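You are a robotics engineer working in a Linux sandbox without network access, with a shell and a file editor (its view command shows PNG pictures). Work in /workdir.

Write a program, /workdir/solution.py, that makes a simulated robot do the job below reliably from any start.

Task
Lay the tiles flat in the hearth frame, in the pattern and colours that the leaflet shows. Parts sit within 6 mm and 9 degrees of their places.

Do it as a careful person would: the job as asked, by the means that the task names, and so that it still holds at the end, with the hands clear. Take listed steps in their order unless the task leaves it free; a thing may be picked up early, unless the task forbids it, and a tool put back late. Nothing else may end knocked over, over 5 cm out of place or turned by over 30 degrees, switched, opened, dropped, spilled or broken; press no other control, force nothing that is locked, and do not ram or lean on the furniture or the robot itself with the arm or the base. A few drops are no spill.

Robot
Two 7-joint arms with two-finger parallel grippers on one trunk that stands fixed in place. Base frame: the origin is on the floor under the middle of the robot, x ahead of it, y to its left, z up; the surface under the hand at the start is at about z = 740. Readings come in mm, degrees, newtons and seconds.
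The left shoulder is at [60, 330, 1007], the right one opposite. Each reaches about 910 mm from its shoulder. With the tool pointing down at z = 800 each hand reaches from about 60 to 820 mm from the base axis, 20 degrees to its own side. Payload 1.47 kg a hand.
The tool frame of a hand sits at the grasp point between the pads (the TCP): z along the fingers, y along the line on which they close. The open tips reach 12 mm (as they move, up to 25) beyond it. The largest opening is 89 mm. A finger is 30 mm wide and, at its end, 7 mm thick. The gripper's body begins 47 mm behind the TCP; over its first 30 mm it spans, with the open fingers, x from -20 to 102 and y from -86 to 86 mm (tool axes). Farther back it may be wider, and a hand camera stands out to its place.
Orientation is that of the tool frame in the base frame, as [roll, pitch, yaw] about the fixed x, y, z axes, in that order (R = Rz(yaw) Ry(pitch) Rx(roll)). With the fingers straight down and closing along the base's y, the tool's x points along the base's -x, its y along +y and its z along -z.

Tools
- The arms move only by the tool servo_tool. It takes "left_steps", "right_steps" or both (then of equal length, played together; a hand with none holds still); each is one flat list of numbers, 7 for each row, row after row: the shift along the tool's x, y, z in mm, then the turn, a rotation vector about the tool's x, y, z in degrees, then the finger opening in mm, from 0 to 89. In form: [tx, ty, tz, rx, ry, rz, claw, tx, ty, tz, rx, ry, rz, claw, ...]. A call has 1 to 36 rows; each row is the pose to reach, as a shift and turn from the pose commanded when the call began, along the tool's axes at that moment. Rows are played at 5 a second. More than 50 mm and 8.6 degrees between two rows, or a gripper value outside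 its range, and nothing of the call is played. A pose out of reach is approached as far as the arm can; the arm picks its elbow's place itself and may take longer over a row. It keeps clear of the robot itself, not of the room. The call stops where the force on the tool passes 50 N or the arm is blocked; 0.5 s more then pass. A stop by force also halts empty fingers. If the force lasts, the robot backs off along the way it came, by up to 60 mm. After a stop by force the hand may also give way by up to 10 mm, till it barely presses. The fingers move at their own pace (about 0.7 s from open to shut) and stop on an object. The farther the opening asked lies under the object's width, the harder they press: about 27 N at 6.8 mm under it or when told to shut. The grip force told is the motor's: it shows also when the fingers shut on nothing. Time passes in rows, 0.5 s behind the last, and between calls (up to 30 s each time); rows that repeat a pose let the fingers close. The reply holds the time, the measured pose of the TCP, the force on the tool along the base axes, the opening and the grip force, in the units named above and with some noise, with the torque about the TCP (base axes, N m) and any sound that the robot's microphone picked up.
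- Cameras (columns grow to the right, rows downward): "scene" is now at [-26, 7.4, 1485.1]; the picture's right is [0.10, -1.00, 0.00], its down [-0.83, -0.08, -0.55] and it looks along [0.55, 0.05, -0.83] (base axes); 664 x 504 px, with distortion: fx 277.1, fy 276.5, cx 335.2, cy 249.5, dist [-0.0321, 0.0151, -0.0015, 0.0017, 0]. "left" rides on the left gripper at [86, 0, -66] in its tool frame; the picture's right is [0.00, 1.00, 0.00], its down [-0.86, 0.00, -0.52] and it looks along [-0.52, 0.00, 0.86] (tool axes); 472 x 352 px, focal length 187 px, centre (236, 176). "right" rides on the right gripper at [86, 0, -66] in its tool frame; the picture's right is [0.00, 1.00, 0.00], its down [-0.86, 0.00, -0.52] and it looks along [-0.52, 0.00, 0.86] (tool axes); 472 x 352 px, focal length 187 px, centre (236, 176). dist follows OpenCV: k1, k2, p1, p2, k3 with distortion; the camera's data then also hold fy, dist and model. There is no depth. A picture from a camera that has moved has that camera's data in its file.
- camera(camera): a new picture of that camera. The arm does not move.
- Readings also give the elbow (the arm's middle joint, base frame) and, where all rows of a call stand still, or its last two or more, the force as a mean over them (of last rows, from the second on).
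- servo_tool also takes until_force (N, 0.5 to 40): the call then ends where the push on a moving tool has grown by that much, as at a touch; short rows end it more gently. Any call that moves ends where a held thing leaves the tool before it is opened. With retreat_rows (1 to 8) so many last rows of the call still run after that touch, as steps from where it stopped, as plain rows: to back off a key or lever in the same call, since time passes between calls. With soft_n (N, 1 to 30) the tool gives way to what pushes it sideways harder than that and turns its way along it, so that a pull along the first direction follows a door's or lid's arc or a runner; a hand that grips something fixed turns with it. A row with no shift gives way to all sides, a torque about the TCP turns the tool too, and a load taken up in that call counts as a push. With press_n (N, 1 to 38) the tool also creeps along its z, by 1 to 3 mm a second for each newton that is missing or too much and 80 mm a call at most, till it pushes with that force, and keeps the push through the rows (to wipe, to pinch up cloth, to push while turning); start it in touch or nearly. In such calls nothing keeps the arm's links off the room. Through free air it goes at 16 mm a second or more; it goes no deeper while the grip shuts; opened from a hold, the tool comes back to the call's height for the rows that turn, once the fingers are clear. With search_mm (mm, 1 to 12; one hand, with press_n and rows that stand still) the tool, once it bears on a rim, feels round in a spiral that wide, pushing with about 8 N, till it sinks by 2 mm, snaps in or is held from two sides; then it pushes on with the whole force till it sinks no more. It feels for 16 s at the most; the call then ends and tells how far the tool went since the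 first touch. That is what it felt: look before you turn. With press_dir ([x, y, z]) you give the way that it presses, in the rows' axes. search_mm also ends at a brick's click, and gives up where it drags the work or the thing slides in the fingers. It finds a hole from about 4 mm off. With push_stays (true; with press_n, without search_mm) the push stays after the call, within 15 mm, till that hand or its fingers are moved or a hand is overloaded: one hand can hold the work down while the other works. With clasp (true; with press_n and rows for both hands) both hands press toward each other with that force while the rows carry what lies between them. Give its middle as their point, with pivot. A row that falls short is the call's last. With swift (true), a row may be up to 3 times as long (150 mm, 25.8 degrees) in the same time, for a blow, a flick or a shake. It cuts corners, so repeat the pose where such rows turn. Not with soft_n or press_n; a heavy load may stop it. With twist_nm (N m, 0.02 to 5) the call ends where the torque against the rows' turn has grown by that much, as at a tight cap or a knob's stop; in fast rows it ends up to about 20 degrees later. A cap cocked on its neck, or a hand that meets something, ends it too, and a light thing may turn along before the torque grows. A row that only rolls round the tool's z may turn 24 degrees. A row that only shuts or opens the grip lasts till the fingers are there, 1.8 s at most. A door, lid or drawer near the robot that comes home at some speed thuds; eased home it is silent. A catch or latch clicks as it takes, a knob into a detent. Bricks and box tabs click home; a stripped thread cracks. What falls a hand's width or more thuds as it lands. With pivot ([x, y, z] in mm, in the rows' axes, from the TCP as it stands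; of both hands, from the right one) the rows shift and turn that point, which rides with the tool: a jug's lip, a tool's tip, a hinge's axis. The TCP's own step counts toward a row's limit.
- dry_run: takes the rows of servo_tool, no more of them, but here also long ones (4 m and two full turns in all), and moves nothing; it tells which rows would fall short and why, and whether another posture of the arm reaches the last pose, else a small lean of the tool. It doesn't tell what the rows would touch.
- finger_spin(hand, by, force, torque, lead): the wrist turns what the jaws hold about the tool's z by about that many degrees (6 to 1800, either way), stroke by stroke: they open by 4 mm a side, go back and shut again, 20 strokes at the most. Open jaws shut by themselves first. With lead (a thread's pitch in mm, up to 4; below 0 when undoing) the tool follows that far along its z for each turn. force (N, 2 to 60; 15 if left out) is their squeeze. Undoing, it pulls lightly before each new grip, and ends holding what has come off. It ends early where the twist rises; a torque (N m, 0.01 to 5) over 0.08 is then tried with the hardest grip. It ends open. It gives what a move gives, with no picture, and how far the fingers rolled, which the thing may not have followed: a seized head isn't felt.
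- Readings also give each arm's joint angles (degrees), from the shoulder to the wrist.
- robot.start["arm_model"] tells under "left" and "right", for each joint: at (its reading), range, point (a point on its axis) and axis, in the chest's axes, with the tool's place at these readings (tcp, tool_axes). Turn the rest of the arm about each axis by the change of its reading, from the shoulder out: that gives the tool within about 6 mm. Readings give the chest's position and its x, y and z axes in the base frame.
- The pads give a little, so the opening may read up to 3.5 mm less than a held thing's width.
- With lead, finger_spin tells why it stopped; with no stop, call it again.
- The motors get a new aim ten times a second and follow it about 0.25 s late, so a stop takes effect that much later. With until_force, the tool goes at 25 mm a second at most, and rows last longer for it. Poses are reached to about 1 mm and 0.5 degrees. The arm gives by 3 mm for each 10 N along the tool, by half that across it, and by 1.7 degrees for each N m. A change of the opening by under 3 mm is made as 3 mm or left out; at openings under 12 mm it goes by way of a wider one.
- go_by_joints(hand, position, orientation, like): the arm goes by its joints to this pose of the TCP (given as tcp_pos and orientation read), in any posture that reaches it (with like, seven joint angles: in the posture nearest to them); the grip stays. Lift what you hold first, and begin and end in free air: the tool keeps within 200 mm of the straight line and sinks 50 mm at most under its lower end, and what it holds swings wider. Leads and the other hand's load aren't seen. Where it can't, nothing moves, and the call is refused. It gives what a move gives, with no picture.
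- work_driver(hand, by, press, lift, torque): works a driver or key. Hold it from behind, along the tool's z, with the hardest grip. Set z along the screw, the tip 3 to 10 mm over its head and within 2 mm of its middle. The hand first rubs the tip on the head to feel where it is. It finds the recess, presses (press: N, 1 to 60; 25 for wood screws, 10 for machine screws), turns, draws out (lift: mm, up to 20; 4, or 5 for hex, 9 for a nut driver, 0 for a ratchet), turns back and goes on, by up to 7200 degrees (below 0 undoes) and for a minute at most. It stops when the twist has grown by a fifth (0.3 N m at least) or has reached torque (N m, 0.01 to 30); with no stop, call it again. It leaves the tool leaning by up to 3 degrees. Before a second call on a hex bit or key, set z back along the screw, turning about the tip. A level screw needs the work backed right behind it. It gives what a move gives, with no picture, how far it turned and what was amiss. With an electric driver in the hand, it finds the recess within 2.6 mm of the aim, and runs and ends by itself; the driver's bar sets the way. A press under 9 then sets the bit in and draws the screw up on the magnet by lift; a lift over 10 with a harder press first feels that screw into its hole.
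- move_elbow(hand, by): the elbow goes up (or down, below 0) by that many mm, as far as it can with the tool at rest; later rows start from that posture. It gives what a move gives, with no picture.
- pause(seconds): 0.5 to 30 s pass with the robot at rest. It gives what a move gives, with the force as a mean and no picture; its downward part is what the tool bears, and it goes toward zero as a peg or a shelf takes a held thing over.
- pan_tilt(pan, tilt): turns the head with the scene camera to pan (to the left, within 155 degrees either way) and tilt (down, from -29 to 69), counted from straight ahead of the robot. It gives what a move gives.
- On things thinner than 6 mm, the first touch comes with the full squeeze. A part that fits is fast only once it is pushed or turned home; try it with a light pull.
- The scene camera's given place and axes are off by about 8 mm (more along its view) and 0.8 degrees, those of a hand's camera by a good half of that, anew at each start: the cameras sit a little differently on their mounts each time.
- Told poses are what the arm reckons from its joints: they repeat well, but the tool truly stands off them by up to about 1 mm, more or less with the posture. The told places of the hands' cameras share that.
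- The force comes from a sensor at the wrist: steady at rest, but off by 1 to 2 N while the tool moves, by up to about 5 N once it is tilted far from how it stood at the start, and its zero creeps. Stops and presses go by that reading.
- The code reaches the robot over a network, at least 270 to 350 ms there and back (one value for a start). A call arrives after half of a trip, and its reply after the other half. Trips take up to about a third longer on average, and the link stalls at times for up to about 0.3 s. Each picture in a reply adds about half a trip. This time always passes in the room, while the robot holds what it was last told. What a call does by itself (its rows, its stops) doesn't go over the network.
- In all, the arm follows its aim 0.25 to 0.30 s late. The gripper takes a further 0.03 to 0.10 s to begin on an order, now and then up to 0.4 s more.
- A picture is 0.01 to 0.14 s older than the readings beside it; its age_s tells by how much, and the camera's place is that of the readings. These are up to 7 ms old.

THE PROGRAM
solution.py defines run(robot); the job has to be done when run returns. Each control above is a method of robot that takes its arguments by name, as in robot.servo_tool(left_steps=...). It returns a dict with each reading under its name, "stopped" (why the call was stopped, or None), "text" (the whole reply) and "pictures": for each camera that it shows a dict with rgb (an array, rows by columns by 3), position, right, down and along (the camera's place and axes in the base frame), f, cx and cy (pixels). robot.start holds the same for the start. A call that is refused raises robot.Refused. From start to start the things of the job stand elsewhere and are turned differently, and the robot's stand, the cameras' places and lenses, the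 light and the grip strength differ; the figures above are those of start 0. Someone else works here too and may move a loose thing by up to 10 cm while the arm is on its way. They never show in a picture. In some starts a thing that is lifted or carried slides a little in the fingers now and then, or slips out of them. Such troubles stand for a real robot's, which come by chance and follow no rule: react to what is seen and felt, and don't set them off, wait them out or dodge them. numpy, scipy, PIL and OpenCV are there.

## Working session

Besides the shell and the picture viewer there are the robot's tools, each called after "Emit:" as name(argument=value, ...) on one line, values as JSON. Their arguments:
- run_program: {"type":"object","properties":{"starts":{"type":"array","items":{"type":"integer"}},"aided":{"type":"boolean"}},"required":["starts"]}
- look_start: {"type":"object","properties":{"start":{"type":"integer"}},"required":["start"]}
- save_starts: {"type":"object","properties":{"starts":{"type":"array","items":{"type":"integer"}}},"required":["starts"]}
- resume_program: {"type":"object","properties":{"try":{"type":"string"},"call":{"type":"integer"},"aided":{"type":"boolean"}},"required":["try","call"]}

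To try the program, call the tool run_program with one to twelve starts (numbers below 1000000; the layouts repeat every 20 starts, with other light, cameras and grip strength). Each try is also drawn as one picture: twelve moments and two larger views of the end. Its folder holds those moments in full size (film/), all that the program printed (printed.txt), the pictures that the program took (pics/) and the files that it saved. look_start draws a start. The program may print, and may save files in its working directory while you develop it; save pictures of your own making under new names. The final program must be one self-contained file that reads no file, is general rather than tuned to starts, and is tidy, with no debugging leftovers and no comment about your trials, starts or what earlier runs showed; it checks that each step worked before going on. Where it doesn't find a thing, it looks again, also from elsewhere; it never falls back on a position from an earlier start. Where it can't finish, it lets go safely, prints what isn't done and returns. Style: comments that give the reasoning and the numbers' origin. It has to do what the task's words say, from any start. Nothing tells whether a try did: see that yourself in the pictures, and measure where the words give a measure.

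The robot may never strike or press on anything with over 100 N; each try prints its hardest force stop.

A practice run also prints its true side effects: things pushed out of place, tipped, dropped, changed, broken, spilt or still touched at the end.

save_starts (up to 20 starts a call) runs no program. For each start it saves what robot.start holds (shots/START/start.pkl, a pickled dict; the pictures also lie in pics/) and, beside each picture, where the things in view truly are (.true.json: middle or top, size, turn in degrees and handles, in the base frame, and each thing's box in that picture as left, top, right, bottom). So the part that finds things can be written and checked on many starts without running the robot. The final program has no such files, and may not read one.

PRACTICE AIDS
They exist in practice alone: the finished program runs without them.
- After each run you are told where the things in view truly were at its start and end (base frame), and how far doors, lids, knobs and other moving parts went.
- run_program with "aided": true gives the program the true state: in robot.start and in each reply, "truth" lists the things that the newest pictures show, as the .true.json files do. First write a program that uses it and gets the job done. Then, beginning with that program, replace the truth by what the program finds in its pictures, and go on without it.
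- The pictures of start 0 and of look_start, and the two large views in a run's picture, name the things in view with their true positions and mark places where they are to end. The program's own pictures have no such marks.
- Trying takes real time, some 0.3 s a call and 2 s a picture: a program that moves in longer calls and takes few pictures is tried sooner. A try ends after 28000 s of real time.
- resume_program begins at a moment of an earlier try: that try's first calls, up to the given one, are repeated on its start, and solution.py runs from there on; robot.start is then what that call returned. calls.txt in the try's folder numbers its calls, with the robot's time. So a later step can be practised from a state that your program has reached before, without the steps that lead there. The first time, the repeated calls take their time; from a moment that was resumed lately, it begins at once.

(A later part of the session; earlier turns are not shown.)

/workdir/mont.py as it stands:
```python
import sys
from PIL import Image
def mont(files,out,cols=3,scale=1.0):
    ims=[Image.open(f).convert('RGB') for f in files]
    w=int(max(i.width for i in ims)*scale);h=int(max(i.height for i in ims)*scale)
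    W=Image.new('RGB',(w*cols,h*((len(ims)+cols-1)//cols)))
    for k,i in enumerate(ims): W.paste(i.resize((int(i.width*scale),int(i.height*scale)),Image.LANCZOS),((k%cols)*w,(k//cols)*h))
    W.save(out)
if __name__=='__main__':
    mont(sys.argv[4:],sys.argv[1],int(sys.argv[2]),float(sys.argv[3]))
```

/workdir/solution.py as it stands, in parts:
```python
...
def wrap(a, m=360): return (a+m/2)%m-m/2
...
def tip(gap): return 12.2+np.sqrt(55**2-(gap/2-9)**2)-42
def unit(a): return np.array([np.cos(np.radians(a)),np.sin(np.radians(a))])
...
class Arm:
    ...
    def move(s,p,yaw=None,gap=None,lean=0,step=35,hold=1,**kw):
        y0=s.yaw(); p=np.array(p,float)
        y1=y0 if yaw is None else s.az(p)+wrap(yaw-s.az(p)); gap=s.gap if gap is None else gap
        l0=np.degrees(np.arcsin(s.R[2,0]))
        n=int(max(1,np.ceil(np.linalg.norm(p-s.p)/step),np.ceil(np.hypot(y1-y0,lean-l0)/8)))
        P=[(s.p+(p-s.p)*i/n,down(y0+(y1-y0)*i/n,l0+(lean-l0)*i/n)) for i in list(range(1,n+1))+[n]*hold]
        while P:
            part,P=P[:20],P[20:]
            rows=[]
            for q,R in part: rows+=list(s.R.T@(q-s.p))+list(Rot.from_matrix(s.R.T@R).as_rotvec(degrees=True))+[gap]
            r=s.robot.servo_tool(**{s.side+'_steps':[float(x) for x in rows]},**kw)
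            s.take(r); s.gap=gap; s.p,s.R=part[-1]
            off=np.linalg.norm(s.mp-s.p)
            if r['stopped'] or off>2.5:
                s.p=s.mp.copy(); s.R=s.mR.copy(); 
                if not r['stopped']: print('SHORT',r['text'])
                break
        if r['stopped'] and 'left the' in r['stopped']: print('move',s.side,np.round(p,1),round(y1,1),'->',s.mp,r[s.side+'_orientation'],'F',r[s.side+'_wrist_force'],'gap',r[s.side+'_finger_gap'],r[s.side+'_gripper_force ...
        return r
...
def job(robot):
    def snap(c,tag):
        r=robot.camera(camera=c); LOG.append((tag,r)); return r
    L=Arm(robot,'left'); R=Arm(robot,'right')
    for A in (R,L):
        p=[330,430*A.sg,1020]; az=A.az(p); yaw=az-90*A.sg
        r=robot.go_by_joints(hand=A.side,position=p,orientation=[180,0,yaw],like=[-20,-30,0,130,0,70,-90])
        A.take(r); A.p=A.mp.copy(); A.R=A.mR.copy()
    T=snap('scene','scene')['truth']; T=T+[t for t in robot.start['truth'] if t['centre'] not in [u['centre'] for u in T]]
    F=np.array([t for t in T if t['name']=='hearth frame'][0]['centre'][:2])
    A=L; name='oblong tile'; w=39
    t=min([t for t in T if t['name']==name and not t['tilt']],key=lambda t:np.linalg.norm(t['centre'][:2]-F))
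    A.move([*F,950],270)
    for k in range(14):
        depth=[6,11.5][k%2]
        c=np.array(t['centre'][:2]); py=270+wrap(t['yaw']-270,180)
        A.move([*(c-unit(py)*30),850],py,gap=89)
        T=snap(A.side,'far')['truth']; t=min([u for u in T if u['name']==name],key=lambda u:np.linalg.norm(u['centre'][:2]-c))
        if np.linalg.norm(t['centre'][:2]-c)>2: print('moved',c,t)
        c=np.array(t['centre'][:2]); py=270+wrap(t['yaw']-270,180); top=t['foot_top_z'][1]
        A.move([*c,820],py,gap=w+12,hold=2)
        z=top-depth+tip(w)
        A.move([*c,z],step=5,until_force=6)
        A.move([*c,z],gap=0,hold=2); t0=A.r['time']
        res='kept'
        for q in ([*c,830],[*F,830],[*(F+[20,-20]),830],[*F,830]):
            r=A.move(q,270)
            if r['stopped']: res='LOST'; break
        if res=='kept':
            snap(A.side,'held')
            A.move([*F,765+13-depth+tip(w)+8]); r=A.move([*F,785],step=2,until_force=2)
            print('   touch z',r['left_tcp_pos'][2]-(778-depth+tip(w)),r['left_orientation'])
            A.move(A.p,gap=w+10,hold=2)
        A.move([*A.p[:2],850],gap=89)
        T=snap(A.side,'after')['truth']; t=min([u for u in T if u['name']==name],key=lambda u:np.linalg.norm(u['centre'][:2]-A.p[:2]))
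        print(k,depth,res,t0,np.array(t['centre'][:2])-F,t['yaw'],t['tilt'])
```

Emit:
run_program(starts=[0,2,4,20], aided=true)

```text
start 0: the program ran to its end; ended at 277 s after 207 calls; force stops 0; side effects: none; picture: runs/006_start0/film.png
truly, at the start (base frame, mm): square tile middle [349.0, -93.0, 758.0], turned -5.0 degrees; oblong tile middle [533.0, 209.0, 758.0], turned -110.0 degrees; triangle tile middle [463.0, -164.0, 758.0], turned -85.0 degrees; square tile middle [348.0, -240.0, 758.0], turned 121.0 degrees; oblong tile middle [465.0, 175.0, 758.0], turned -85.0 degrees; triangle tile middle [463.0, -239.0, 758.0], turned -92.0 degrees; square tile middle [535.0, -163.0, 758.0], turned -85.0 degrees; oblong tile middle [618.0, 269.0, 756.0], turned -80.0 degrees; triangle tile middle [639.0, -170.0, 758.0], turned 171.0 degrees; square tile middle [350.0, -172.0, 758.0], turned -129.0 degrees; oblong tile middle [652.0, 151.0, 758.0], turned 61.0 degrees; triangle tile middle [608.0, -239.0, 758.0], turned -94.0 degrees; centre tile middle [650.0, -60.0, 758.0], turned -90.0 degrees; hearth frame middle [490.0, -10.0, 761.0], turned -90.0 degrees; folded orange t-shirt middle [551.0, -458.0, 769.0], turned -89.0 degrees; tiling board middle [625.0, -10.0, 746.0], turned -90.0 degrees
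truly, at the end (base frame, mm): square tile middle [349.0, -93.0, 758.0], turned -5.0 degrees; oblong tile middle [533.0, 209.0, 758.0], turned -110.0 degrees; triangle tile middle [463.0, -164.0, 758.0], turned -85.0 degrees; square tile middle [348.0, -240.0, 758.0], turned 121.0 degrees; oblong tile middle [490.0, -10.0, 771.0], turned -90.0 degrees; triangle tile middle [463.0, -239.0, 758.0], turned -92.0 degrees; square tile middle [535.0, -163.0, 758.0], turned -85.0 degrees; oblong tile middle [618.0, 269.0, 756.0], turned -80.0 degrees; triangle tile middle [639.0, -170.0, 758.0], turned 171.0 degrees; square tile middle [350.0, -172.0, 758.0], turned -129.0 degrees; oblong tile middle [652.0, 151.0, 758.0], turned 61.0 degrees; triangle tile middle [608.0, -239.0, 758.0], turned -94.0 degrees; centre tile middle [650.0, -60.0, 758.0], turned -90.0 degrees; hearth frame middle [490.0, -10.0, 761.0], turned -90.0 degrees; tiling board middle [625.0, -10.0, 746.0], turned -90.0 degrees; spare tile middle [650.0, 40.0, 758.0], turned -86.0 degrees
SHORT time: 12.0
left_tcp_pos: [487.4, -12.0, 951.2]
left_orientation: [-179.6, 0.0, -90.2]
left_wrist_force: [-0.1, 0.5, 0.0]
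left_ft_torque: [-0.07, -0.02, 0.0]
left_finger_gap: 88.8
left_gripper_force: 0.1
left_joint angles: [13.2, 17.2, 29.0, 100.2, -9.4, 64.7, -45.1]
left_elbow: [181.1, 275.2, 1273.2]
right_tcp_pos: [329.7, -430.5, 1019.8]
right_orientation: [179.8, -0.1, 69.6]
right_wrist_force: [-0.4, 0.5, 0.2]
right_ft_torque: [-0.07, -0.05, 0.0]
right_finger_gap: 88.8
right_gripper_force: 0.1
right_joint angles: [-13.7, -38.4, -5.2, 141.5, -3.2, 76.7, -86.7]
right_elbow: [-78.1, -300.9, 1269.2]
left joints allow a turn about the tool's z of: [160.0, -230.0]
chest position: [0.1, 0.1, 1006.9]
chest axes: [[1.0, -0.0001, 0.0], [0.0001, 1.0, 0.0], [0.0, 0.0, 1.0]]
head pan, tilt: [5.5, 56.4]
   touch z 0.31157531470284994 [-180.0, 0.0, -90.2]
0 6 kept 20.8 [-1.  0.] -90.0 0
   touch z 0.8115753147028499 [179.6, -0.1, -90.0]
1 11.5 kept 41.4 [-1.  0.] -90.0 0
   touch z 0.11157531470280446 [-179.8, 0.0, -90.0]
2 6 kept 60.6 [ 1. -1.] -90.0 0
   touch z 0.2115753147028272 [180.0, 0.1, -90.1]
3 11.5 kept 80.3 [0. 0.] -90.0 0
move left [490. -10. 830.] -90.0 -> [489.9 -10.  830.2] [180.0, 0.1, -90.0] F [0.2, 0.2, 0.0] gap 0.0 21.4 q [14.3, 26.8, 26.7, 108.1, -15.7, 48.8, -41.1] stopped in row 2 (left hand): the held thing left the tool; the comman 101.0 []
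4 6 LOST 99.7 [ 0. -1.] -90.0 0
   touch z -0.38842468529719554 [-179.9, 0.0, -90.1]
5 11.5 kept 110.0 [ 0. -1.] -90.0 0
   touch z 0.11157531470280446 [179.7, 0.0, -90.0]
6 6 kept 129.4 [-1.  0.] -90.0 0
   touch z 0.11157531470280446 [-179.8, 0.0, -90.0]
7 11.5 kept 148.7 [0. 0.] -90.0 0
   touch z 0.31157531470284994 [180.0, 0.1, -90.0]
8 6 kept 168.1 [-1.  0.] -90.0 0
   touch z -0.2884246852971728 [180.0, 0.1, -90.0]
9 11.5 kept 187.3 [0. 0.] -90.0 0
   touch z 0.11157531470280446 [179.9, -0.2, -90.0]
10 6 kept 206.6 [0. 0.] -90.0 0
   touch z 0.4115753147028727 [-179.8, 0.0, -90.0]
11 11.5 kept 225.9 [0. 0.] -90.0 0
   touch z 0.011575314702895412 [179.7, 0.0, -89.9]
12 6 kept 245.1 [ 0. -1.] -90.0 0
   touch z 0.11157531470280446 [-179.8, 0.0, -89.9]
13 11.5 kept 264.4 [0. 0.] -90.0 0

start 2: the program ran to its end; ended at 289 s after 214 calls; force stops 0; side effects: none; picture: runs/006_start2/film.png
truly, at the start (base frame, mm): square tile middle [283.0, -7.0, 758.0], turned -96.0 degrees; oblong tile middle [276.0, 309.0, 758.0], turned 72.0 degrees; triangle tile middle [363.0, -14.0, 758.0], turned -85.0 degrees; square tile middle [267.0, -71.0, 758.0], turned -16.0 degrees; oblong tile middle [458.0, 314.0, 758.0], turned 97.0 degrees; triangle tile middle [237.0, 56.0, 758.0], turned -9.0 degrees; square tile middle [435.0, -13.0, 758.0], turned -85.0 degrees; oblong tile middle [536.0, 420.0, 756.0], turned 46.0 degrees; triangle tile middle [571.0, 7.0, 758.0], turned 92.0 degrees; square tile middle [435.0, -88.0, 758.0], turned -92.0 degrees; oblong tile middle [562.0, 333.0, 758.0], turned 167.0 degrees; triangle tile middle [508.0, -89.0, 758.0], turned -94.0 degrees; centre tile middle [557.0, 107.0, 758.0], turned -69.0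 degrees; hearth frame middle [390.0, 140.0, 761.0], turned -90.0 degrees; spare tile middle [550.0, 190.0, 758.0], turned -86.0 degrees; tiling board middle [525.0, 140.0, 746.0], turned -90.0 degrees
truly, at the end (base frame, mm): square tile middle [283.0, -7.0, 758.0], turned -96.0 degrees; oblong tile middle [276.0, 309.0, 758.0], turned 72.0 degrees; triangle tile middle [363.0, -14.0, 758.0], turned -85.0 degrees; square tile middle [267.0, -71.0, 758.0], turned -16.0 degrees; oblong tile middle [390.0, 139.0, 771.0], turned 90.0 degrees; triangle tile middle [237.0, 56.0, 758.0], turned -9.0 degrees; square tile middle [435.0, -13.0, 758.0], turned -85.0 degrees; oblong tile middle [536.0, 421.0, 756.0], turned 46.0 degrees; triangle tile middle [571.0, 7.0, 758.0], turned 92.0 degrees; square tile middle [435.0, -88.0, 758.0], turned -92.0 degrees; oblong tile middle [562.0, 333.0, 758.0], turned 167.0 degrees; triangle tile middle [508.0, -89.0, 758.0], turned -94.0 degrees; centre tile middle [557.0, 107.0, 758.0], turned -69.0 degrees; hearth frame middle [390.0, 140.0, 761.0], turned -90.0 degrees; tiling board middle [525.0, 140.0, 746.0], turned -90.0 degrees; spare tile middle [550.0, 190.0, 758.0], turned -86.0 degrees
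   touch z 0.4115753147028727 [-179.9, 0.0, -90.1]
0 6 kept 17.6 [0. 0.] 90.0 0
   touch z 0.4115753147028727 [179.6, -0.1, -90.1]
1 11.5 kept 38.4 [0. 0.] 90.0 0
   touch z 0.2115753147028272 [-179.9, 0.1, -89.7]
2 6 kept 57.9 [ 0. -1.] 90.0 0
   touch z 0.011575314702895412 [180.0, 0.0, -90.1]
3 11.5 kept 77.5 [1. 0.] 90.0 0
   touch z 0.11157531470280446 [180.0, 0.0, -90.0]
4 6 kept 97.5 [0. 1.] 90.0 0
   touch z -0.18842468529715006 [180.0, 0.0, -90.0]
5 11.5 kept 117.4 [0. 0.] 90.0 0
   touch z -0.08842468529712733 [179.9, 0.0, -90.0]
6 6 kept 137.4 [0. 0.] 90.0 0
   touch z 0.011575314702895412 [-179.9, 0.0, -90.0]
7 11.5 kept 157.3 [ 0. -1.] 90.0 0
   touch z 0.4115753147028727 [-179.9, 0.0, -90.0]
8 6 kept 177.0 [0. 1.] 90.0 0
   touch z -0.18842468529715006 [-179.9, 0.0, -90.0]
9 11.5 kept 197.0 [0. 0.] 90.0 0
   touch z 0.2115753147028272 [-179.9, 0.0, -90.0]
10 6 kept 217.0 [0. 0.] 90.0 0
   touch z 0.11157531470280446 [179.8, 0.0, -90.0]
11 11.5 kept 236.5 [0. 0.] 90.0 0
   touch z -0.08842468529712733 [-179.9, -0.1, -90.0]
12 6 kept 256.1 [0. 0.] 90.0 0
   touch z -0.18842468529715006 [-180.0, -0.1, -90.0]
13 11.5 kept 275.8 [ 0. -1.] 90.0 0

start 4: the program ran to its end; ended at 291 s after 214 calls; force stops 0; side effects: none; picture: runs/006_start4/film.png
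truly, at the start (base frame, mm): square tile middle [445.0, 298.0, 758.0], turned 71.0 degrees; oblong tile middle [695.0, 267.0, 758.0], turned 14.0 degrees; triangle tile middle [513.0, -14.0, 758.0], turned -85.0 degrees; square tile middle [397.0, -88.0, 758.0], turned -155.0 degrees; oblong tile middle [453.0, 381.0, 758.0], turned -160.0 degrees; triangle tile middle [513.0, -89.0, 758.0], turned -92.0 degrees; square tile middle [585.0, -13.0, 758.0], turned -85.0 degrees; oblong tile middle [572.0, 319.0, 758.0], turned 81.0 degrees; triangle tile middle [658.0, -14.0, 758.0], turned -87.0 degrees; square tile middle [585.0, -88.0, 758.0], turned -92.0 degrees; oblong tile middle [672.0, 357.0, 758.0], turned 40.0 degrees; triangle tile middle [698.0, -72.0, 758.0], turned -153.0 degrees; centre tile middle [699.0, 75.0, 758.0], turned -55.0 degrees; hearth frame middle [540.0, 140.0, 761.0], turned -90.0 degrees; spare tile middle [700.0, 190.0, 758.0], turned -86.0 degrees; tiling board middle [675.0, 140.0, 746.0], turned -90.0 degrees
truly, at the end (base frame, mm): square tile middle [445.0, 298.0, 758.0], turned 71.0 degrees; oblong tile middle [695.0, 267.0, 758.0], turned 14.0 degrees; triangle tile middle [513.0, -14.0, 758.0], turned -85.0 degrees; square tile middle [397.0, -88.0, 758.0], turned -155.0 degrees; oblong tile middle [453.0, 381.0, 758.0], turned -160.0 degrees; triangle tile middle [513.0, -89.0, 758.0], turned -92.0 degrees; square tile middle [585.0, -13.0, 758.0], turned -85.0 degrees; oblong tile middle [540.0, 140.0, 771.0], turned 90.0 degrees; triangle tile middle [658.0, -14.0, 758.0], turned -87.0 degrees; square tile middle [585.0, -88.0, 758.0], turned -92.0 degrees; oblong tile middle [672.0, 357.0, 758.0], turned 40.0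 degrees; triangle tile middle [698.0, -72.0, 758.0], turned -153.0 degrees; centre tile middle [699.0, 75.0, 758.0], turned -55.0 degrees; hearth frame middle [540.0, 140.0, 761.0], turned -90.0 degrees; tiling board middle [675.0, 140.0, 746.0], turned -90.0 degrees; spare tile middle [700.0, 190.0, 758.0], turned -86.0 degrees
   touch z -0.18842468529715006 [179.9, 0.0, -90.0]
0 6 kept 18.5 [0. 0.] 90.0 0
   touch z 0.5115753147028954 [-179.9, 0.1, -90.0]
1 11.5 kept 39.6 [0. 0.] 90.0 0
   touch z -0.08842468529712733 [-180.0, -0.1, -90.0]
2 6 kept 59.4 [0. 0.] 90.0 0
   touch z 0.011575314702895412 [179.9, -0.1, -90.0]
3 11.5 kept 79.2 [0. 0.] 90.0 0
   touch z 0.2115753147028272 [-179.9, 0.1, -90.1]
4 6 kept 99.1 [-1.  0.] 90.0 0
   touch z 0.31157531470284994 [-179.9, 0.1, -90.1]
5 11.5 kept 119.1 [1. 0.] 90.0 0
   touch z -0.08842468529712733 [179.8, 0.0, -89.7]
6 6 kept 138.9 [-1.  0.] 91.0 0
   touch z 0.11157531470280446 [-179.9, 0.0, -90.2]
7 11.5 kept 158.9 [0. 0.] 90.0 0
   touch z 0.6115753147028045 [-179.9, 0.0, -89.9]
8 6 kept 179.0 [ 0. -1.] 90.0 0
   touch z 0.31157531470284994 [179.9, 0.1, -89.9]
9 11.5 kept 198.8 [0. 0.] 90.0 0
   touch z 0.11157531470280446 [-180.0, -0.1, -90.1]
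10 6 kept 218.6 [0. 0.] 90.0 0
   touch z 0.11157531470280446 [-180.0, -0.1, -90.1]
11 11.5 kept 238.3 [ 0. -1.] 90.0 0
   touch z 0.2115753147028272 [-180.0, -0.1, -90.1]
12 6 kept 258.5 [-1.  0.] 90.0 0
   touch z 0.31157531470284994 [180.0, 0.2, -89.9]
13 11.5 kept 278.3 [0. 0.] 90.0 0

start 20: the program ran to its end; ended at 297 s after 214 calls; force stops 0; side effects: none; picture: runs/006_start20/film.png
truly, at the start (base frame, mm): square tile middle [349.0, -93.0, 758.0], turned -5.0 degrees; oblong tile middle [533.0, 209.0, 758.0], turned -110.0 degrees; triangle tile middle [463.0, -164.0, 758.0], turned -85.0 degrees; square tile middle [348.0, -240.0, 758.0], turned 121.0 degrees; oblong tile middle [465.0, 175.0, 758.0], turned -85.0 degrees; triangle tile middle [463.0, -239.0, 758.0], turned -92.0 degrees; square tile middle [535.0, -163.0, 758.0], turned -85.0 degrees; oblong tile middle [618.0, 269.0, 756.0], turned -80.0 degrees; triangle tile middle [639.0, -170.0, 758.0], turned 171.0 degrees; square tile middle [350.0, -172.0, 758.0], turned -129.0 degrees; oblong tile middle [652.0, 151.0, 758.0], turned 61.0 degrees; triangle tile middle [608.0, -239.0, 758.0], turned -94.0 degrees; centre tile middle [650.0, -60.0, 758.0], turned -90.0 degrees; hearth frame middle [490.0, -10.0, 761.0], turned -90.0 degrees; tiling board middle [625.0, -10.0, 746.0], turned -90.0 degrees; spare tile middle [650.0, 40.0, 758.0], turned -86.0 degrees
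truly, at the end (base frame, mm): square tile middle [349.0, -93.0, 758.0], turned -5.0 degrees; oblong tile middle [533.0, 209.0, 758.0], turned -110.0 degrees; triangle tile middle [463.0, -164.0, 758.0], turned -85.0 degrees; square tile middle [348.0, -240.0, 758.0], turned 121.0 degrees; oblong tile middle [489.0, -10.0, 771.0], turned -90.0 degrees; triangle tile middle [463.0, -239.0, 758.0], turned -92.0 degrees; square tile middle [535.0, -163.0, 758.0], turned -85.0 degrees; oblong tile middle [618.0, 269.0, 756.0], turned -80.0 degrees; triangle tile middle [639.0, -170.0, 758.0], turned 171.0 degrees; square tile middle [350.0, -172.0, 758.0], turned -129.0 degrees; oblong tile middle [652.0, 151.0, 758.0], turned 61.0 degrees; triangle tile middle [608.0, -239.0, 758.0], turned -94.0 degrees; centre tile middle [650.0, -60.0, 758.0], turned -90.0 degrees; hearth frame middle [490.0, -10.0, 761.0], turned -90.0 degrees; tiling board middle [625.0, -10.0, 746.0], turned -90.0 degrees; spare tile middle [650.0, 40.0, 758.0], turned -86.0 degrees
   touch z 0.5115753147028954 [-179.7, 0.0, -90.0]
0 6 kept 19.7 [1. 0.] -90.0 0
   touch z 0.5115753147028954 [179.8, 0.1, -90.0]
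1 11.5 kept 40.9 [ 0. -1.] -90.0 0
   touch z -0.08842468529712733 [180.0, 0.1, -90.0]
2 6 kept 62.0 [0. 0.] -90.0 0
   touch z 0.011575314702895412 [179.9, 0.0, -90.0]
3 11.5 kept 82.2 [0. 1.] -90.0 0
   touch z 0.011575314702895412 [-179.8, -0.1, -90.0]
4 6 kept 103.7 [ 0. -1.] -90.0 0
   touch z 0.2115753147028272 [-180.0, 0.0, -90.0]
5 11.5 kept 123.7 [0. 0.] -90.0 0
   touch z -0.38842468529719554 [-180.0, 0.0, -90.1]
6 6 kept 143.8 [0. 1.] -90.0 0
   touch z -0.08842468529712733 [-180.0, 0.0, -90.1]
7 11.5 kept 164.2 [0. 0.] -90.0 0
   touch z 0.5115753147028954 [-180.0, -0.1, -89.7]
8 6 kept 184.6 [ 0. -1.] -90.0 0
   touch z -0.08842468529712733 [180.0, -0.1, -90.2]
9 11.5 kept 204.9 [-1.  0.] -90.0 0
   touch z 0.31157531470284994 [179.8, 0.0, -89.8]
10 6 kept 224.8 [0. 0.] -90.0 0
   touch z 0.2115753147028272 [-179.8, 0.1, -90.0]
11 11.5 kept 244.9 [0. 0.] -90.0 0
   touch z 0.011575314702895412 [179.9, 0.0, -90.1]
12 6 kept 264.6 [0. 0.] -90.0 0
   touch z 0.011575314702895412 [180.0, 0.1, -90.1]
13 11.5 kept 284.5 [-1.  0.] -90.0 0
```

```bash
cd /workdir; python3 - <<'E'
s=open('solution.py').read()
s=s[:s.index("    A=L; name=")]
s=s.replace("print('SHORT',r['text'])","pass")
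s+='''    A=L
    A.move([*F,950],270)
    for name,w,G in (('square tile',39,F+[-40,35]),('triangle tile',26.6,F+[35,-35])):
      t=min([t for t in T if t['name']==name and not t['tilt']],key=lambda t:np.linalg.norm(t['centre'][:2]-F))
      def gp(t):
        c=np.array(t['centre'][:2]); y=t['yaw']
        if name[0]=='t': c=c+unit(y+45)*13.3; y+=135
        return c,270+wrap(y-270,180)
      for k in range(10):
        depth=[6,11.5][k%2]
        c,py=gp(t)
        A.move([*(c-unit(py)*30),850],py,gap=89)
        T=snap(A.side,'far')['truth']; t=min([u for u in T if u['name']==name],key=lambda u:np.linalg.norm(u['centre'][:2]-c))
        c,py=gp(t); top=t['foot_top_z'][1]
        A.move([*c,820],py,gap=w+12,hold=2)
        z=top-depth+tip(w)
        A.move([*c,z],step=5,until_force=6)
        A.move([*c,z],gap=0,hold=2); t0=A.r['time']
        res='kept'
        for q,y in (([*c,830],py),([*G,830],270),([*(G+[10,-10]),830],330),([*G,830],270)):
            r=A.move(q,y)
            if r['stopped']: res='LOST'; break
        if res=='kept':
            snap(A.side,'held')
            A.move([*G,765+13-depth+tip(w)+8]); r=A.move([*G,785],step=2,until_force=2)
            res+=' touch %.1f'%(r['left_tcp_pos'][2]-(778-depth+tip(w)))
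            A.move(A.p,gap=w+10,hold=2)
        A.move([*A.p[:2],850],gap=89)
        T=snap(A.side,'after')['truth']; t=min([u for u in T if u['name']==name],key=lambda u:np.linalg.norm(u['centre'][:2]-A.p[:2]))
        print(name,k,depth,res,t0,(gp(t)[0]-G).round(1),t['yaw'],t['tilt'])
'''
open('solution.py','w').write(s)
E
```

```text
(no output)
```

Emit:
run_program(starts=[0,2,1], aided=true)

```text
start 0: the program ran to its end; ended at 465 s after 304 calls; force stops 0; side effects: none; picture: runs/007_start0/film.png
truly, at the start (base frame, mm): square tile middle [349.0, -93.0, 758.0], turned -5.0 degrees; oblong tile middle [533.0, 209.0, 758.0], turned -110.0 degrees; triangle tile middle [463.0, -164.0, 758.0], turned -85.0 degrees; square tile middle [348.0, -240.0, 758.0], turned 121.0 degrees; oblong tile middle [465.0, 175.0, 758.0], turned -85.0 degrees; triangle tile middle [463.0, -239.0, 758.0], turned -92.0 degrees; square tile middle [535.0, -163.0, 758.0], turned -85.0 degrees; oblong tile middle [618.0, 269.0, 756.0], turned -80.0 degrees; triangle tile middle [639.0, -170.0, 758.0], turned 171.0 degrees; square tile middle [350.0, -172.0, 758.0], turned -129.0 degrees; oblong tile middle [652.0, 151.0, 758.0], turned 61.0 degrees; triangle tile middle [608.0, -239.0, 758.0], turned -94.0 degrees; centre tile middle [650.0, -60.0, 758.0], turned -90.0 degrees; hearth frame middle [490.0, -10.0, 761.0], turned -90.0 degrees; folded orange t-shirt middle [551.0, -458.0, 769.0], turned -89.0 degrees; tiling board middle [625.0, -10.0, 746.0], turned -90.0 degrees
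truly, at the end (base frame, mm): square tile middle [349.0, -93.0, 758.0], turned -5.0 degrees; oblong tile middle [533.0, 209.0, 758.0], turned -110.0 degrees; triangle tile middle [513.0, -45.0, 771.0], turned -44.0 degrees; square tile middle [348.0, -240.0, 758.0], turned 121.0 degrees; oblong tile middle [465.0, 175.0, 758.0], turned -85.0 degrees; triangle tile middle [463.0, -239.0, 758.0], turned -92.0 degrees; square tile middle [450.0, 25.0, 771.0], turned -90.0 degrees; oblong tile middle [617.0, 269.0, 756.0], turned -80.0 degrees; triangle tile middle [639.0, -170.0, 758.0], turned 171.0 degrees; square tile middle [350.0, -172.0, 758.0], turned -129.0 degrees; oblong tile middle [652.0, 151.0, 758.0], turned 61.0 degrees; triangle tile middle [608.0, -239.0, 758.0], turned -94.0 degrees; centre tile middle [650.0, -60.0, 758.0], turned -90.0 degrees; hearth frame middle [490.0, -10.0, 761.0], turned -90.0 degrees; tiling board middle [625.0, -10.0, 746.0], turned -90.0 degrees; spare tile middle [650.0, 40.0, 758.0], turned -86.0 degrees
square tile 0 6 kept touch -0.7 20.6 [ 1. -1.] -90.0 0
square tile 1 11.5 kept touch -0.3 44.1 [0. 0.] -90.0 0
square tile 2 6 kept touch 0.0 66.3 [0. 0.] -90.0 0
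square tile 3 11.5 kept touch 0.3 88.4 [-1.  0.] -90.0 0
square tile 4 6 kept touch -0.3 110.4 [0. 0.] -90.0 0
square tile 5 11.5 kept touch 0.1 132.5 [ 0. -1.] -90.0 0
square tile 6 6 kept touch -0.5 154.8 [0. 1.] -90.0 0
square tile 7 11.5 kept touch 0.6 177.0 [ 0. -1.] -90.0 0
square tile 8 6 kept touch 0.3 199.2 [0. 0.] -90.0 0
square tile 9 11.5 kept touch 0.0 221.2 [0. 0.] -90.0 0
triangle tile 0 6 kept touch -0.0 244.9 [0.3 0. ] -45.0 0
triangle tile 1 11.5 kept touch 1.3 269.9 [ 0.3 -6. ] -45.0 0
triangle tile 2 6 kept touch -0.1 291.9 [0.3 1. ] -45.0 0
triangle tile 3 11.5 kept touch 0.3 314.5 [ 1.3 -1. ] -45.0 0
triangle tile 4 6 kept touch -0.1 336.6 [1.3 0. ] -45.0 0
triangle tile 5 11.5 kept touch -0.3 360.3 [ 1.3 -0.2] -46.0 0
triangle tile 6 6 kept touch -0.0 382.7 [0.3 0. ] -45.0 0
triangle tile 7 11.5 kept touch -0.4 405.2 [0.3 0.2] -44.0 0
triangle tile 8 6 kept touch -0.1 427.5 [0.3 0. ] -45.0 0
triangle tile 9 11.5 kept touch 0.6 450.0 [1.3 0.2] -44.0 0

start 2: the program ran to its end; ended at 466 s after 304 calls; force stops 0; side effects: none; picture: runs/007_start2/film.png
truly, at the start (base frame, mm): square tile middle [283.0, -7.0, 758.0], turned -96.0 degrees; oblong tile middle [276.0, 309.0, 758.0], turned 72.0 degrees; triangle tile middle [363.0, -14.0, 758.0], turned -85.0 degrees; square tile middle [267.0, -71.0, 758.0], turned -16.0 degrees; oblong tile middle [458.0, 314.0, 758.0], turned 97.0 degrees; triangle tile middle [237.0, 56.0, 758.0], turned -9.0 degrees; square tile middle [435.0, -13.0, 758.0], turned -85.0 degrees; oblong tile middle [536.0, 420.0, 756.0], turned 46.0 degrees; triangle tile middle [571.0, 7.0, 758.0], turned 92.0 degrees; square tile middle [435.0, -88.0, 758.0], turned -92.0 degrees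; oblong tile middle [562.0, 333.0, 758.0], turned 167.0 degrees; triangle tile middle [508.0, -89.0, 758.0], turned -94.0 degrees; centre tile middle [557.0, 107.0, 758.0], turned -69.0 degrees; hearth frame middle [390.0, 140.0, 761.0], turned -90.0 degrees; spare tile middle [550.0, 190.0, 758.0], turned -86.0 degrees; tiling board middle [525.0, 140.0, 746.0], turned -90.0 degrees
truly, at the end (base frame, mm): square tile middle [283.0, -7.0, 758.0], turned -96.0 degrees; oblong tile middle [276.0, 309.0, 758.0], turned 72.0 degrees; triangle tile middle [412.0, 105.0, 771.0], turned -45.0 degrees; square tile middle [267.0, -71.0, 758.0], turned -16.0 degrees; oblong tile middle [458.0, 314.0, 758.0], turned 97.0 degrees; triangle tile middle [237.0, 56.0, 758.0], turned -9.0 degrees; square tile middle [350.0, 175.0, 771.0], turned -91.0 degrees; oblong tile middle [536.0, 421.0, 756.0], turned 46.0 degrees; triangle tile middle [571.0, 7.0, 758.0], turned 92.0 degrees; square tile middle [435.0, -88.0, 758.0], turned -92.0 degrees; oblong tile middle [562.0, 333.0, 758.0], turned 167.0 degrees; triangle tile middle [508.0, -89.0, 758.0], turned -94.0 degrees; centre tile middle [557.0, 107.0, 758.0], turned -69.0 degrees; hearth frame middle [390.0, 140.0, 761.0], turned -90.0 degrees; tiling board middle [525.0, 140.0, 746.0], turned -90.0 degrees; spare tile middle [550.0, 190.0, 758.0], turned -86.0 degrees
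square tile 0 6 kept touch 0.4 17.1 [ 0. -1.] -91.0 0
square tile 1 11.5 kept touch 0.6 40.5 [0. 0.] -90.0 0
square tile 2 6 kept touch 0.2 63.1 [0. 0.] -90.0 0
square tile 3 11.5 kept touch 0.3 85.5 [0. 0.] -90.0 0
square tile 4 6 kept touch -0.1 108.0 [0. 0.] -90.0 0
square tile 5 11.5 kept touch 0.3 130.4 [ 1. -1.] -90.0 0
square tile 6 6 kept touch 0.0 153.2 [0. 0.] -90.0 0
square tile 7 11.5 kept touch 0.3 176.2 [0. 0.] -90.0 0
square tile 8 6 kept touch 0.2 199.0 [1. 0.] -90.0 0
square tile 9 11.5 kept touch 0.1 221.6 [0. 0.] -91.0 0
triangle tile 0 6 kept touch -0.7 245.7 [1.3 0. ] -45.0 0
triangle tile 1 11.5 kept touch -0.0 269.7 [ 0.3 -1. ] -45.0 0
triangle tile 2 6 kept touch 0.9 292.4 [ 1.3 -1. ] -45.0 0
triangle tile 3 11.5 kept touch 0.2 314.9 [ 1.3 -0.5] -47.0 0
triangle tile 4 6 kept touch 0.2 337.5 [0.3 0. ] -45.0 0
triangle tile 5 11.5 kept touch -0.1 359.9 [ 1.3 -1. ] -45.0 0
triangle tile 6 6 kept touch 0.4 382.6 [1.3 1. ] -45.0 0
triangle tile 7 11.5 kept touch 0.6 405.0 [ 1.3 -1.5] -47.0 0
triangle tile 8 6 kept touch -0.0 427.6 [1.3 0. ] -45.0 0
triangle tile 9 11.5 kept touch -0.1 450.2 [0.3 0. ] -45.0 0

start 1: the program ran to its end; ended at 457 s after 304 calls; force stops 0; side effects: none; picture: runs/007_start1/film.png
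truly, at the start (base frame, mm): square tile middle [300.0, -37.0, 758.0], turned -74.0 degrees; oblong tile middle [322.0, 291.0, 758.0], turned 119.0 degrees; triangle tile middle [413.0, -64.0, 758.0], turned -85.0 degrees; square tile middle [340.0, -138.0, 758.0], turned -94.0 degrees; oblong tile middle [396.0, 245.0, 758.0], turned -85.0 degrees; triangle tile middle [589.0, 33.0, 758.0], turned 111.0 degrees; square tile middle [581.0, 242.0, 758.0], turned -44.0 degrees; oblong tile middle [444.0, 351.0, 758.0], turned -95.0 degrees; triangle tile middle [293.0, 89.0, 758.0], turned -39.0 degrees; square tile middle [401.0, -133.0, 758.0], turned -25.0 degrees; oblong tile middle [546.0, 366.0, 757.0], turned 41.0 degrees; triangle tile middle [541.0, -122.0, 758.0], turned 151.0 degrees; centre tile middle [600.0, -45.0, 758.0], turned -142.0 degrees; hearth frame middle [440.0, 90.0, 761.0], turned -90.0 degrees; folded orange t-shirt middle [501.0, -357.0, 769.0], turned -89.0 degrees; spare tile middle [600.0, 140.0, 758.0], turned -86.0 degrees
truly, at the end (base frame, mm): square tile middle [399.0, 124.0, 771.0], turned -89.0 degrees; oblong tile middle [322.0, 291.0, 758.0], turned 119.0 degrees; triangle tile middle [413.0, -64.0, 758.0], turned -85.0 degrees; square tile middle [340.0, -138.0, 758.0], turned -94.0 degrees; oblong tile middle [396.0, 245.0, 758.0], turned -85.0 degrees; triangle tile middle [589.0, 33.0, 758.0], turned 111.0 degrees; square tile middle [581.0, 242.0, 758.0], turned -44.0 degrees; oblong tile middle [444.0, 351.0, 758.0], turned -95.0 degrees; triangle tile middle [462.0, 55.0, 771.0], turned -45.0 degrees; square tile middle [401.0, -133.0, 758.0], turned -25.0 degrees; oblong tile middle [546.0, 366.0, 757.0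], turned 41.0 degrees; triangle tile middle [541.0, -122.0, 758.0], turned 151.0 degrees; centre tile middle [600.0, -45.0, 758.0], turned -142.0 degrees; hearth frame middle [440.0, 90.0, 761.0], turned -90.0 degrees; tiling board middle [575.0, 90.0, 746.0], turned -90.0 degrees; spare tile middle [600.0, 140.0, 758.0], turned -86.0 degrees
square tile 0 6 kept touch -0.6 17.7 [0. 0.] -90.0 0
square tile 1 11.5 kept touch 0.4 41.2 [-1.  0.] -90.0 0
square tile 2 6 kept touch 0.3 63.4 [0. 0.] -90.0 0
square tile 3 11.5 kept touch -0.5 85.7 [0. 0.] -90.0 0
square tile 4 6 kept touch 0.3 107.8 [-1.  0.] -90.0 0
square tile 5 11.5 kept touch 0.9 129.9 [0. 0.] -90.0 0
square tile 6 6 kept touch -0.1 151.9 [-1.  1.] -90.0 0
square tile 7 11.5 kept touch 0.3 174.0 [0. 0.] -90.0 0
square tile 8 6 kept touch 0.1 196.0 [0. 0.] -90.0 0
square tile 9 11.5 kept touch 0.0 218.4 [-1. -1.] -89.0 0
triangle tile 0 6 kept touch 0.3 241.6 [ 0.3 -1. ] -45.0 0
triangle tile 1 11.5 kept touch -0.3 264.5 [0.3 1. ] -45.0 0
triangle tile 2 6 kept touch 0.1 286.5 [0.3 0.2] -44.0 0
triangle tile 3 11.5 kept touch 0.3 308.7 [0.3 0. ] -45.0 0
triangle tile 4 6 kept touch 0.2 331.1 [0.3 0. ] -45.0 0
triangle tile 5 11.5 kept touch -0.0 353.4 [ 0.3 -1. ] -45.0 0
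triangle tile 6 6 kept touch -0.3 375.6 [0.3 0. ] -45.0 0
triangle tile 7 11.5 kept touch -0.3 397.9 [0.3 0. ] -45.0 0
triangle tile 8 6 kept touch -0.3 420.1 [1.3 0. ] -45.0 0
triangle tile 9 11.5 kept touch -0.0 442.1 [0.3 0. ] -45.0 0
```

```bash
cd /workdir; cat > t2.py <<'E'
import pickle,numpy as np,cv2
from scipy.spatial.transform import Rotation as Rot
from scipy.optimize import least_squares
from scipy.ndimage import map_coordinates
log=pickle.load(open('runs/005_start0/log.pkl','rb'))
def cam(p,m):
    M=np.array([p['right'],p['down'],p['along']]);C=p['position']+M.T@m[:3]
    return C,Rot.from_rotvec(m[3:6],degrees=True).as_matrix().T@M
def proj(p,m,P):
    C,M=cam(p,m);q=(P-C)@M.T;f=p['f']*(1+m[6]); x=q[...,:2]/q[...,2:]; x=x*(1+m[7]*(x**2).sum(-1,keepdims=True))
    return x*f+[p['cx']-.5,p['cy']-.5]
def pts(x,side,s,kind):
    a=np.radians(x[2]+90*side);n=np.stack([np.cos(a),np.sin(a)],-1);t=np.stack([-np.sin(a),np.cos(a)],-1)
    xy=x[:2]+n*x[3]+t*s[:,None]
    return np.c_[xy,np.where(kind==0,771,765)],np.c_[t,0*a],np.c_[n,0*a]
for hand in ['left','right']:
    V=[r['pictures'][hand] for t,r in log if t=='cal '+hand]
    x=np.r_[490,-10,0,83,np.zeros(8)]
    for rng in [14,8,4,3,3]:
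        obs=[]
        for p in V:
            side=np.repeat(np.arange(4),16);s=np.tile(np.linspace(-72,72,16),4);kind=np.zeros(64,int)
            P,T,N=pts(x,side,s,kind);C,M=cam(p,x[4:])
            facing=((C-P)*N).sum(1)<0
            u=proj(p,x[4:],P);t=proj(p,x[4:],P+T)-u;t/=np.linalg.norm(t,axis=1)[:,None];n=t[:,::-1]*[1,-1];n*=np.sign(((proj(p,x[4:],P+N)-u)*n).sum(1))[:,None]
            o=np.arange(-rng-1,rng+1.01,.25)
            q=u[:,None,None]+n[:,None,None]*o[None,:,None,None]+t[:,None,None]*np.arange(-3,4)[None,None,:,None]
            im=cv2.GaussianBlur(p['rgb'].astype('f4'),(0,0),.6)
            pr=np.stack([map_coordinates(im[...,c],[q[...,1],q[...,0]],order=1) for c in range(3)],-1).mean(2)
            g=pr[:,4:]-pr[:,:-4];oo=o[2:-2]
            mean=pr.mean(1);w=(g[...,0]/mean[:,None,0]-g[...,2]/mean[:,None,2])
            if rng<5: w=np.where(facing[:,None],g.sum(-1)/mean.sum(-1)[:,None],w)
            k=w.argmax(1); 
            ok=(u[:,0]>6)&(u[:,0]<466)&(u[:,1]>6)&((u[:,1]<200)|((abs(u[:,0]-236)<55)&(u[:,1]<300)))&(k>0)&(k<len(oo)-1)&(w.max(1)>.03)
            obs.append((p,side[ok],s[ok],kind[ok],(u+n*oo[k][:,None])[ok],n[ok],facing[ok]))
        def res(x):
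            return np.concatenate([((proj(p,x[4:],pts(x,si,s,k)[0])-u)*n).sum(1) for p,si,s,k,u,n,f in obs]+[x[4:]/[8,8,8,1,1,1,.01,.01]*.3])
        sol=least_squares(res,x,loss='soft_l1',f_scale=.4,x_scale=[1,1,1,1,1,1,1,.2,.2,.2,.01,.01]);x=sol.x
        print(hand,rng,x.round(3),len(sol.fun),np.median(abs(sol.fun)).round(3),np.sqrt(np.mean(sol.fun**2)).round(3))
    for p,si,s,k,u,n,f in obs:
        r=((proj(p,x[4:],pts(x,si,s,k)[0])-u)*n).sum(1)
        print('   ',[(int((si==j).sum()),bool(f[si==j].any()),float(np.median(r[si==j]).round(2))) for j in range(4) if (si==j).any()])
    np.save(f'v/m_{hand}.npy',x)
E
python3 t2.py; P=v/l5; python3 mont.py v/a.png 3 1.1 $P/1.png $P/2.png $P/3.png $P/4.png $P/5.png $P/6.png $P/8.png $P/9.png $P/12.png
```

```text
left 14 [ 4.90481e+02 -8.66700e+00 -8.81000e-01  8.11300e+01  4.22000e-01
  6.14900e+00 -1.11840e+01  8.50000e-02 -9.18000e-01  6.09000e-01
  2.60000e-02  1.10000e-02] 310 0.23 0.385
left 8 [ 4.90187e+02 -8.54100e+00 -2.15900e+00  8.09810e+01  1.44000e+00
  6.58900e+00 -9.33100e+00  3.56000e-01 -1.59400e+00  1.64200e+00
  2.30000e-02  1.20000e-02] 314 0.44 0.622
left 4 [ 4.9069e+02 -8.6770e+00  4.9000e-02  8.2647e+01 -3.6000e-02  4.8990e+00
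 -4.1030e+00  1.9900e-01 -5.2900e-01 -9.8000e-02 -3.0000e-03 -4.0000e-03] 292 0.151 0.251
left 3 [ 4.90679e+02 -8.68900e+00  3.15000e-01  8.26660e+01 -2.79000e-01
  4.84500e+00 -4.22200e+00  1.84000e-01 -3.76000e-01 -3.02000e-01
 -3.00000e-03 -4.00000e-03] 294 0.21 0.315
left 3 [ 4.90684e+02 -8.68600e+00  2.12000e-01  8.27190e+01 -1.57000e-01
  4.80900e+00 -4.21300e+00  1.63000e-01 -4.44000e-01 -2.23000e-01
 -3.00000e-03 -5.00000e-03] 294 0.232 0.319
    [(16, True, 0.01), (16, True, -0.01), (10, True, -0.25), (10, False, 0.25)]
    [(16, True, 0.13), (15, True, 0.02), (15, True, -0.24)]
    [(16, True, -0.12), (16, True, -0.01), (14, True, 0.02), (5, True, 0.24)]
    [(9, True, 0.25), (16, True, 0.0), (16, True, 0.01), (10, True, 0.0)]
    [(1, True, -3.22), (7, True, -0.0), (16, True, 0.23), (16, True, 0.01)]
    [(16, True, 0.02), (1, True, -0.06), (13, True, 0.0), (16, True, -0.0)]
right 14 [ 4.9143e+02 -1.0285e+01 -1.6400e-01  8.0624e+01 -1.0250e+00  1.8960e+00
 -6.3640e+00 -6.2600e-01 -1.0000e-02 -3.3000e-01  2.1000e-02  1.2000e-02] 308 0.164 0.347
right 8 [ 4.91429e+02 -1.02860e+01 -2.23000e-01  8.06760e+01 -9.58000e-01
  2.01100e+00 -6.64700e+00 -5.92000e-01 -4.20000e-02 -2.84000e-01
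  2.30000e-02  1.30000e-02] 308 0.207 0.337
right 4 [ 4.9153e+02 -1.0397e+01 -2.5500e-01  8.2723e+01 -1.9090e+00  9.9400e-01
 -8.9900e-01 -4.7400e-01  1.8100e-01 -1.9500e-01 -1.0000e-03 -5.0000e-03] 288 0.161 0.256
right 3 [ 4.91506e+02 -1.04040e+01 -3.64000e-01  8.27850e+01 -1.74700e+00
  9.21000e-01 -6.01000e-01 -5.07000e-01  9.90000e-02 -9.80000e-02
 -4.00000e-03 -6.00000e-03] 294 0.228 0.295
right 3 [ 4.91507e+02 -1.03840e+01 -1.73000e-01  8.27140e+01 -1.85000e+00
  9.08000e-01 -1.11000e+00 -4.90000e-01  1.95000e-01 -2.70000e-01
 -1.00000e-03 -3.00000e-03] 289 0.224 0.287
    [(16, True, -0.07), (4, True, 0.34), (9, True, -0.23), (16, True, -0.03)]
    [(16, True, 0.01), (14, True, 0.02), (15, True, -0.04)]
    [(16, True, -0.23), (5, True, 0.61), (14, True, 0.13), (16, True, 0.0)]
    [(8, True, 0.24), (10, True, -0.02), (16, True, 0.27), (16, True, 0.23)]
    [(5, True, -0.43), (16, True, 0.0), (16, True, 0.03), (7, True, 0.06)]
    [(16, True, -0.01), (16, True, -0.22), (13, True, -0.28), (1, True, -0.32)]/workdir/t2.py:31: RuntimeWarning: invalid value encountered in divide
  mean=pr.mean(1);w=(g[...,0]/mean[:,None,0]-g[...,2]/mean[:,None,2])
/workdir/t2.py:32: RuntimeWarning: invalid value encountered in divide
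  if rng<5: w=np.where(facing[:,None],g.sum(-1)/mean.sum(-1)[:,None],w)
```

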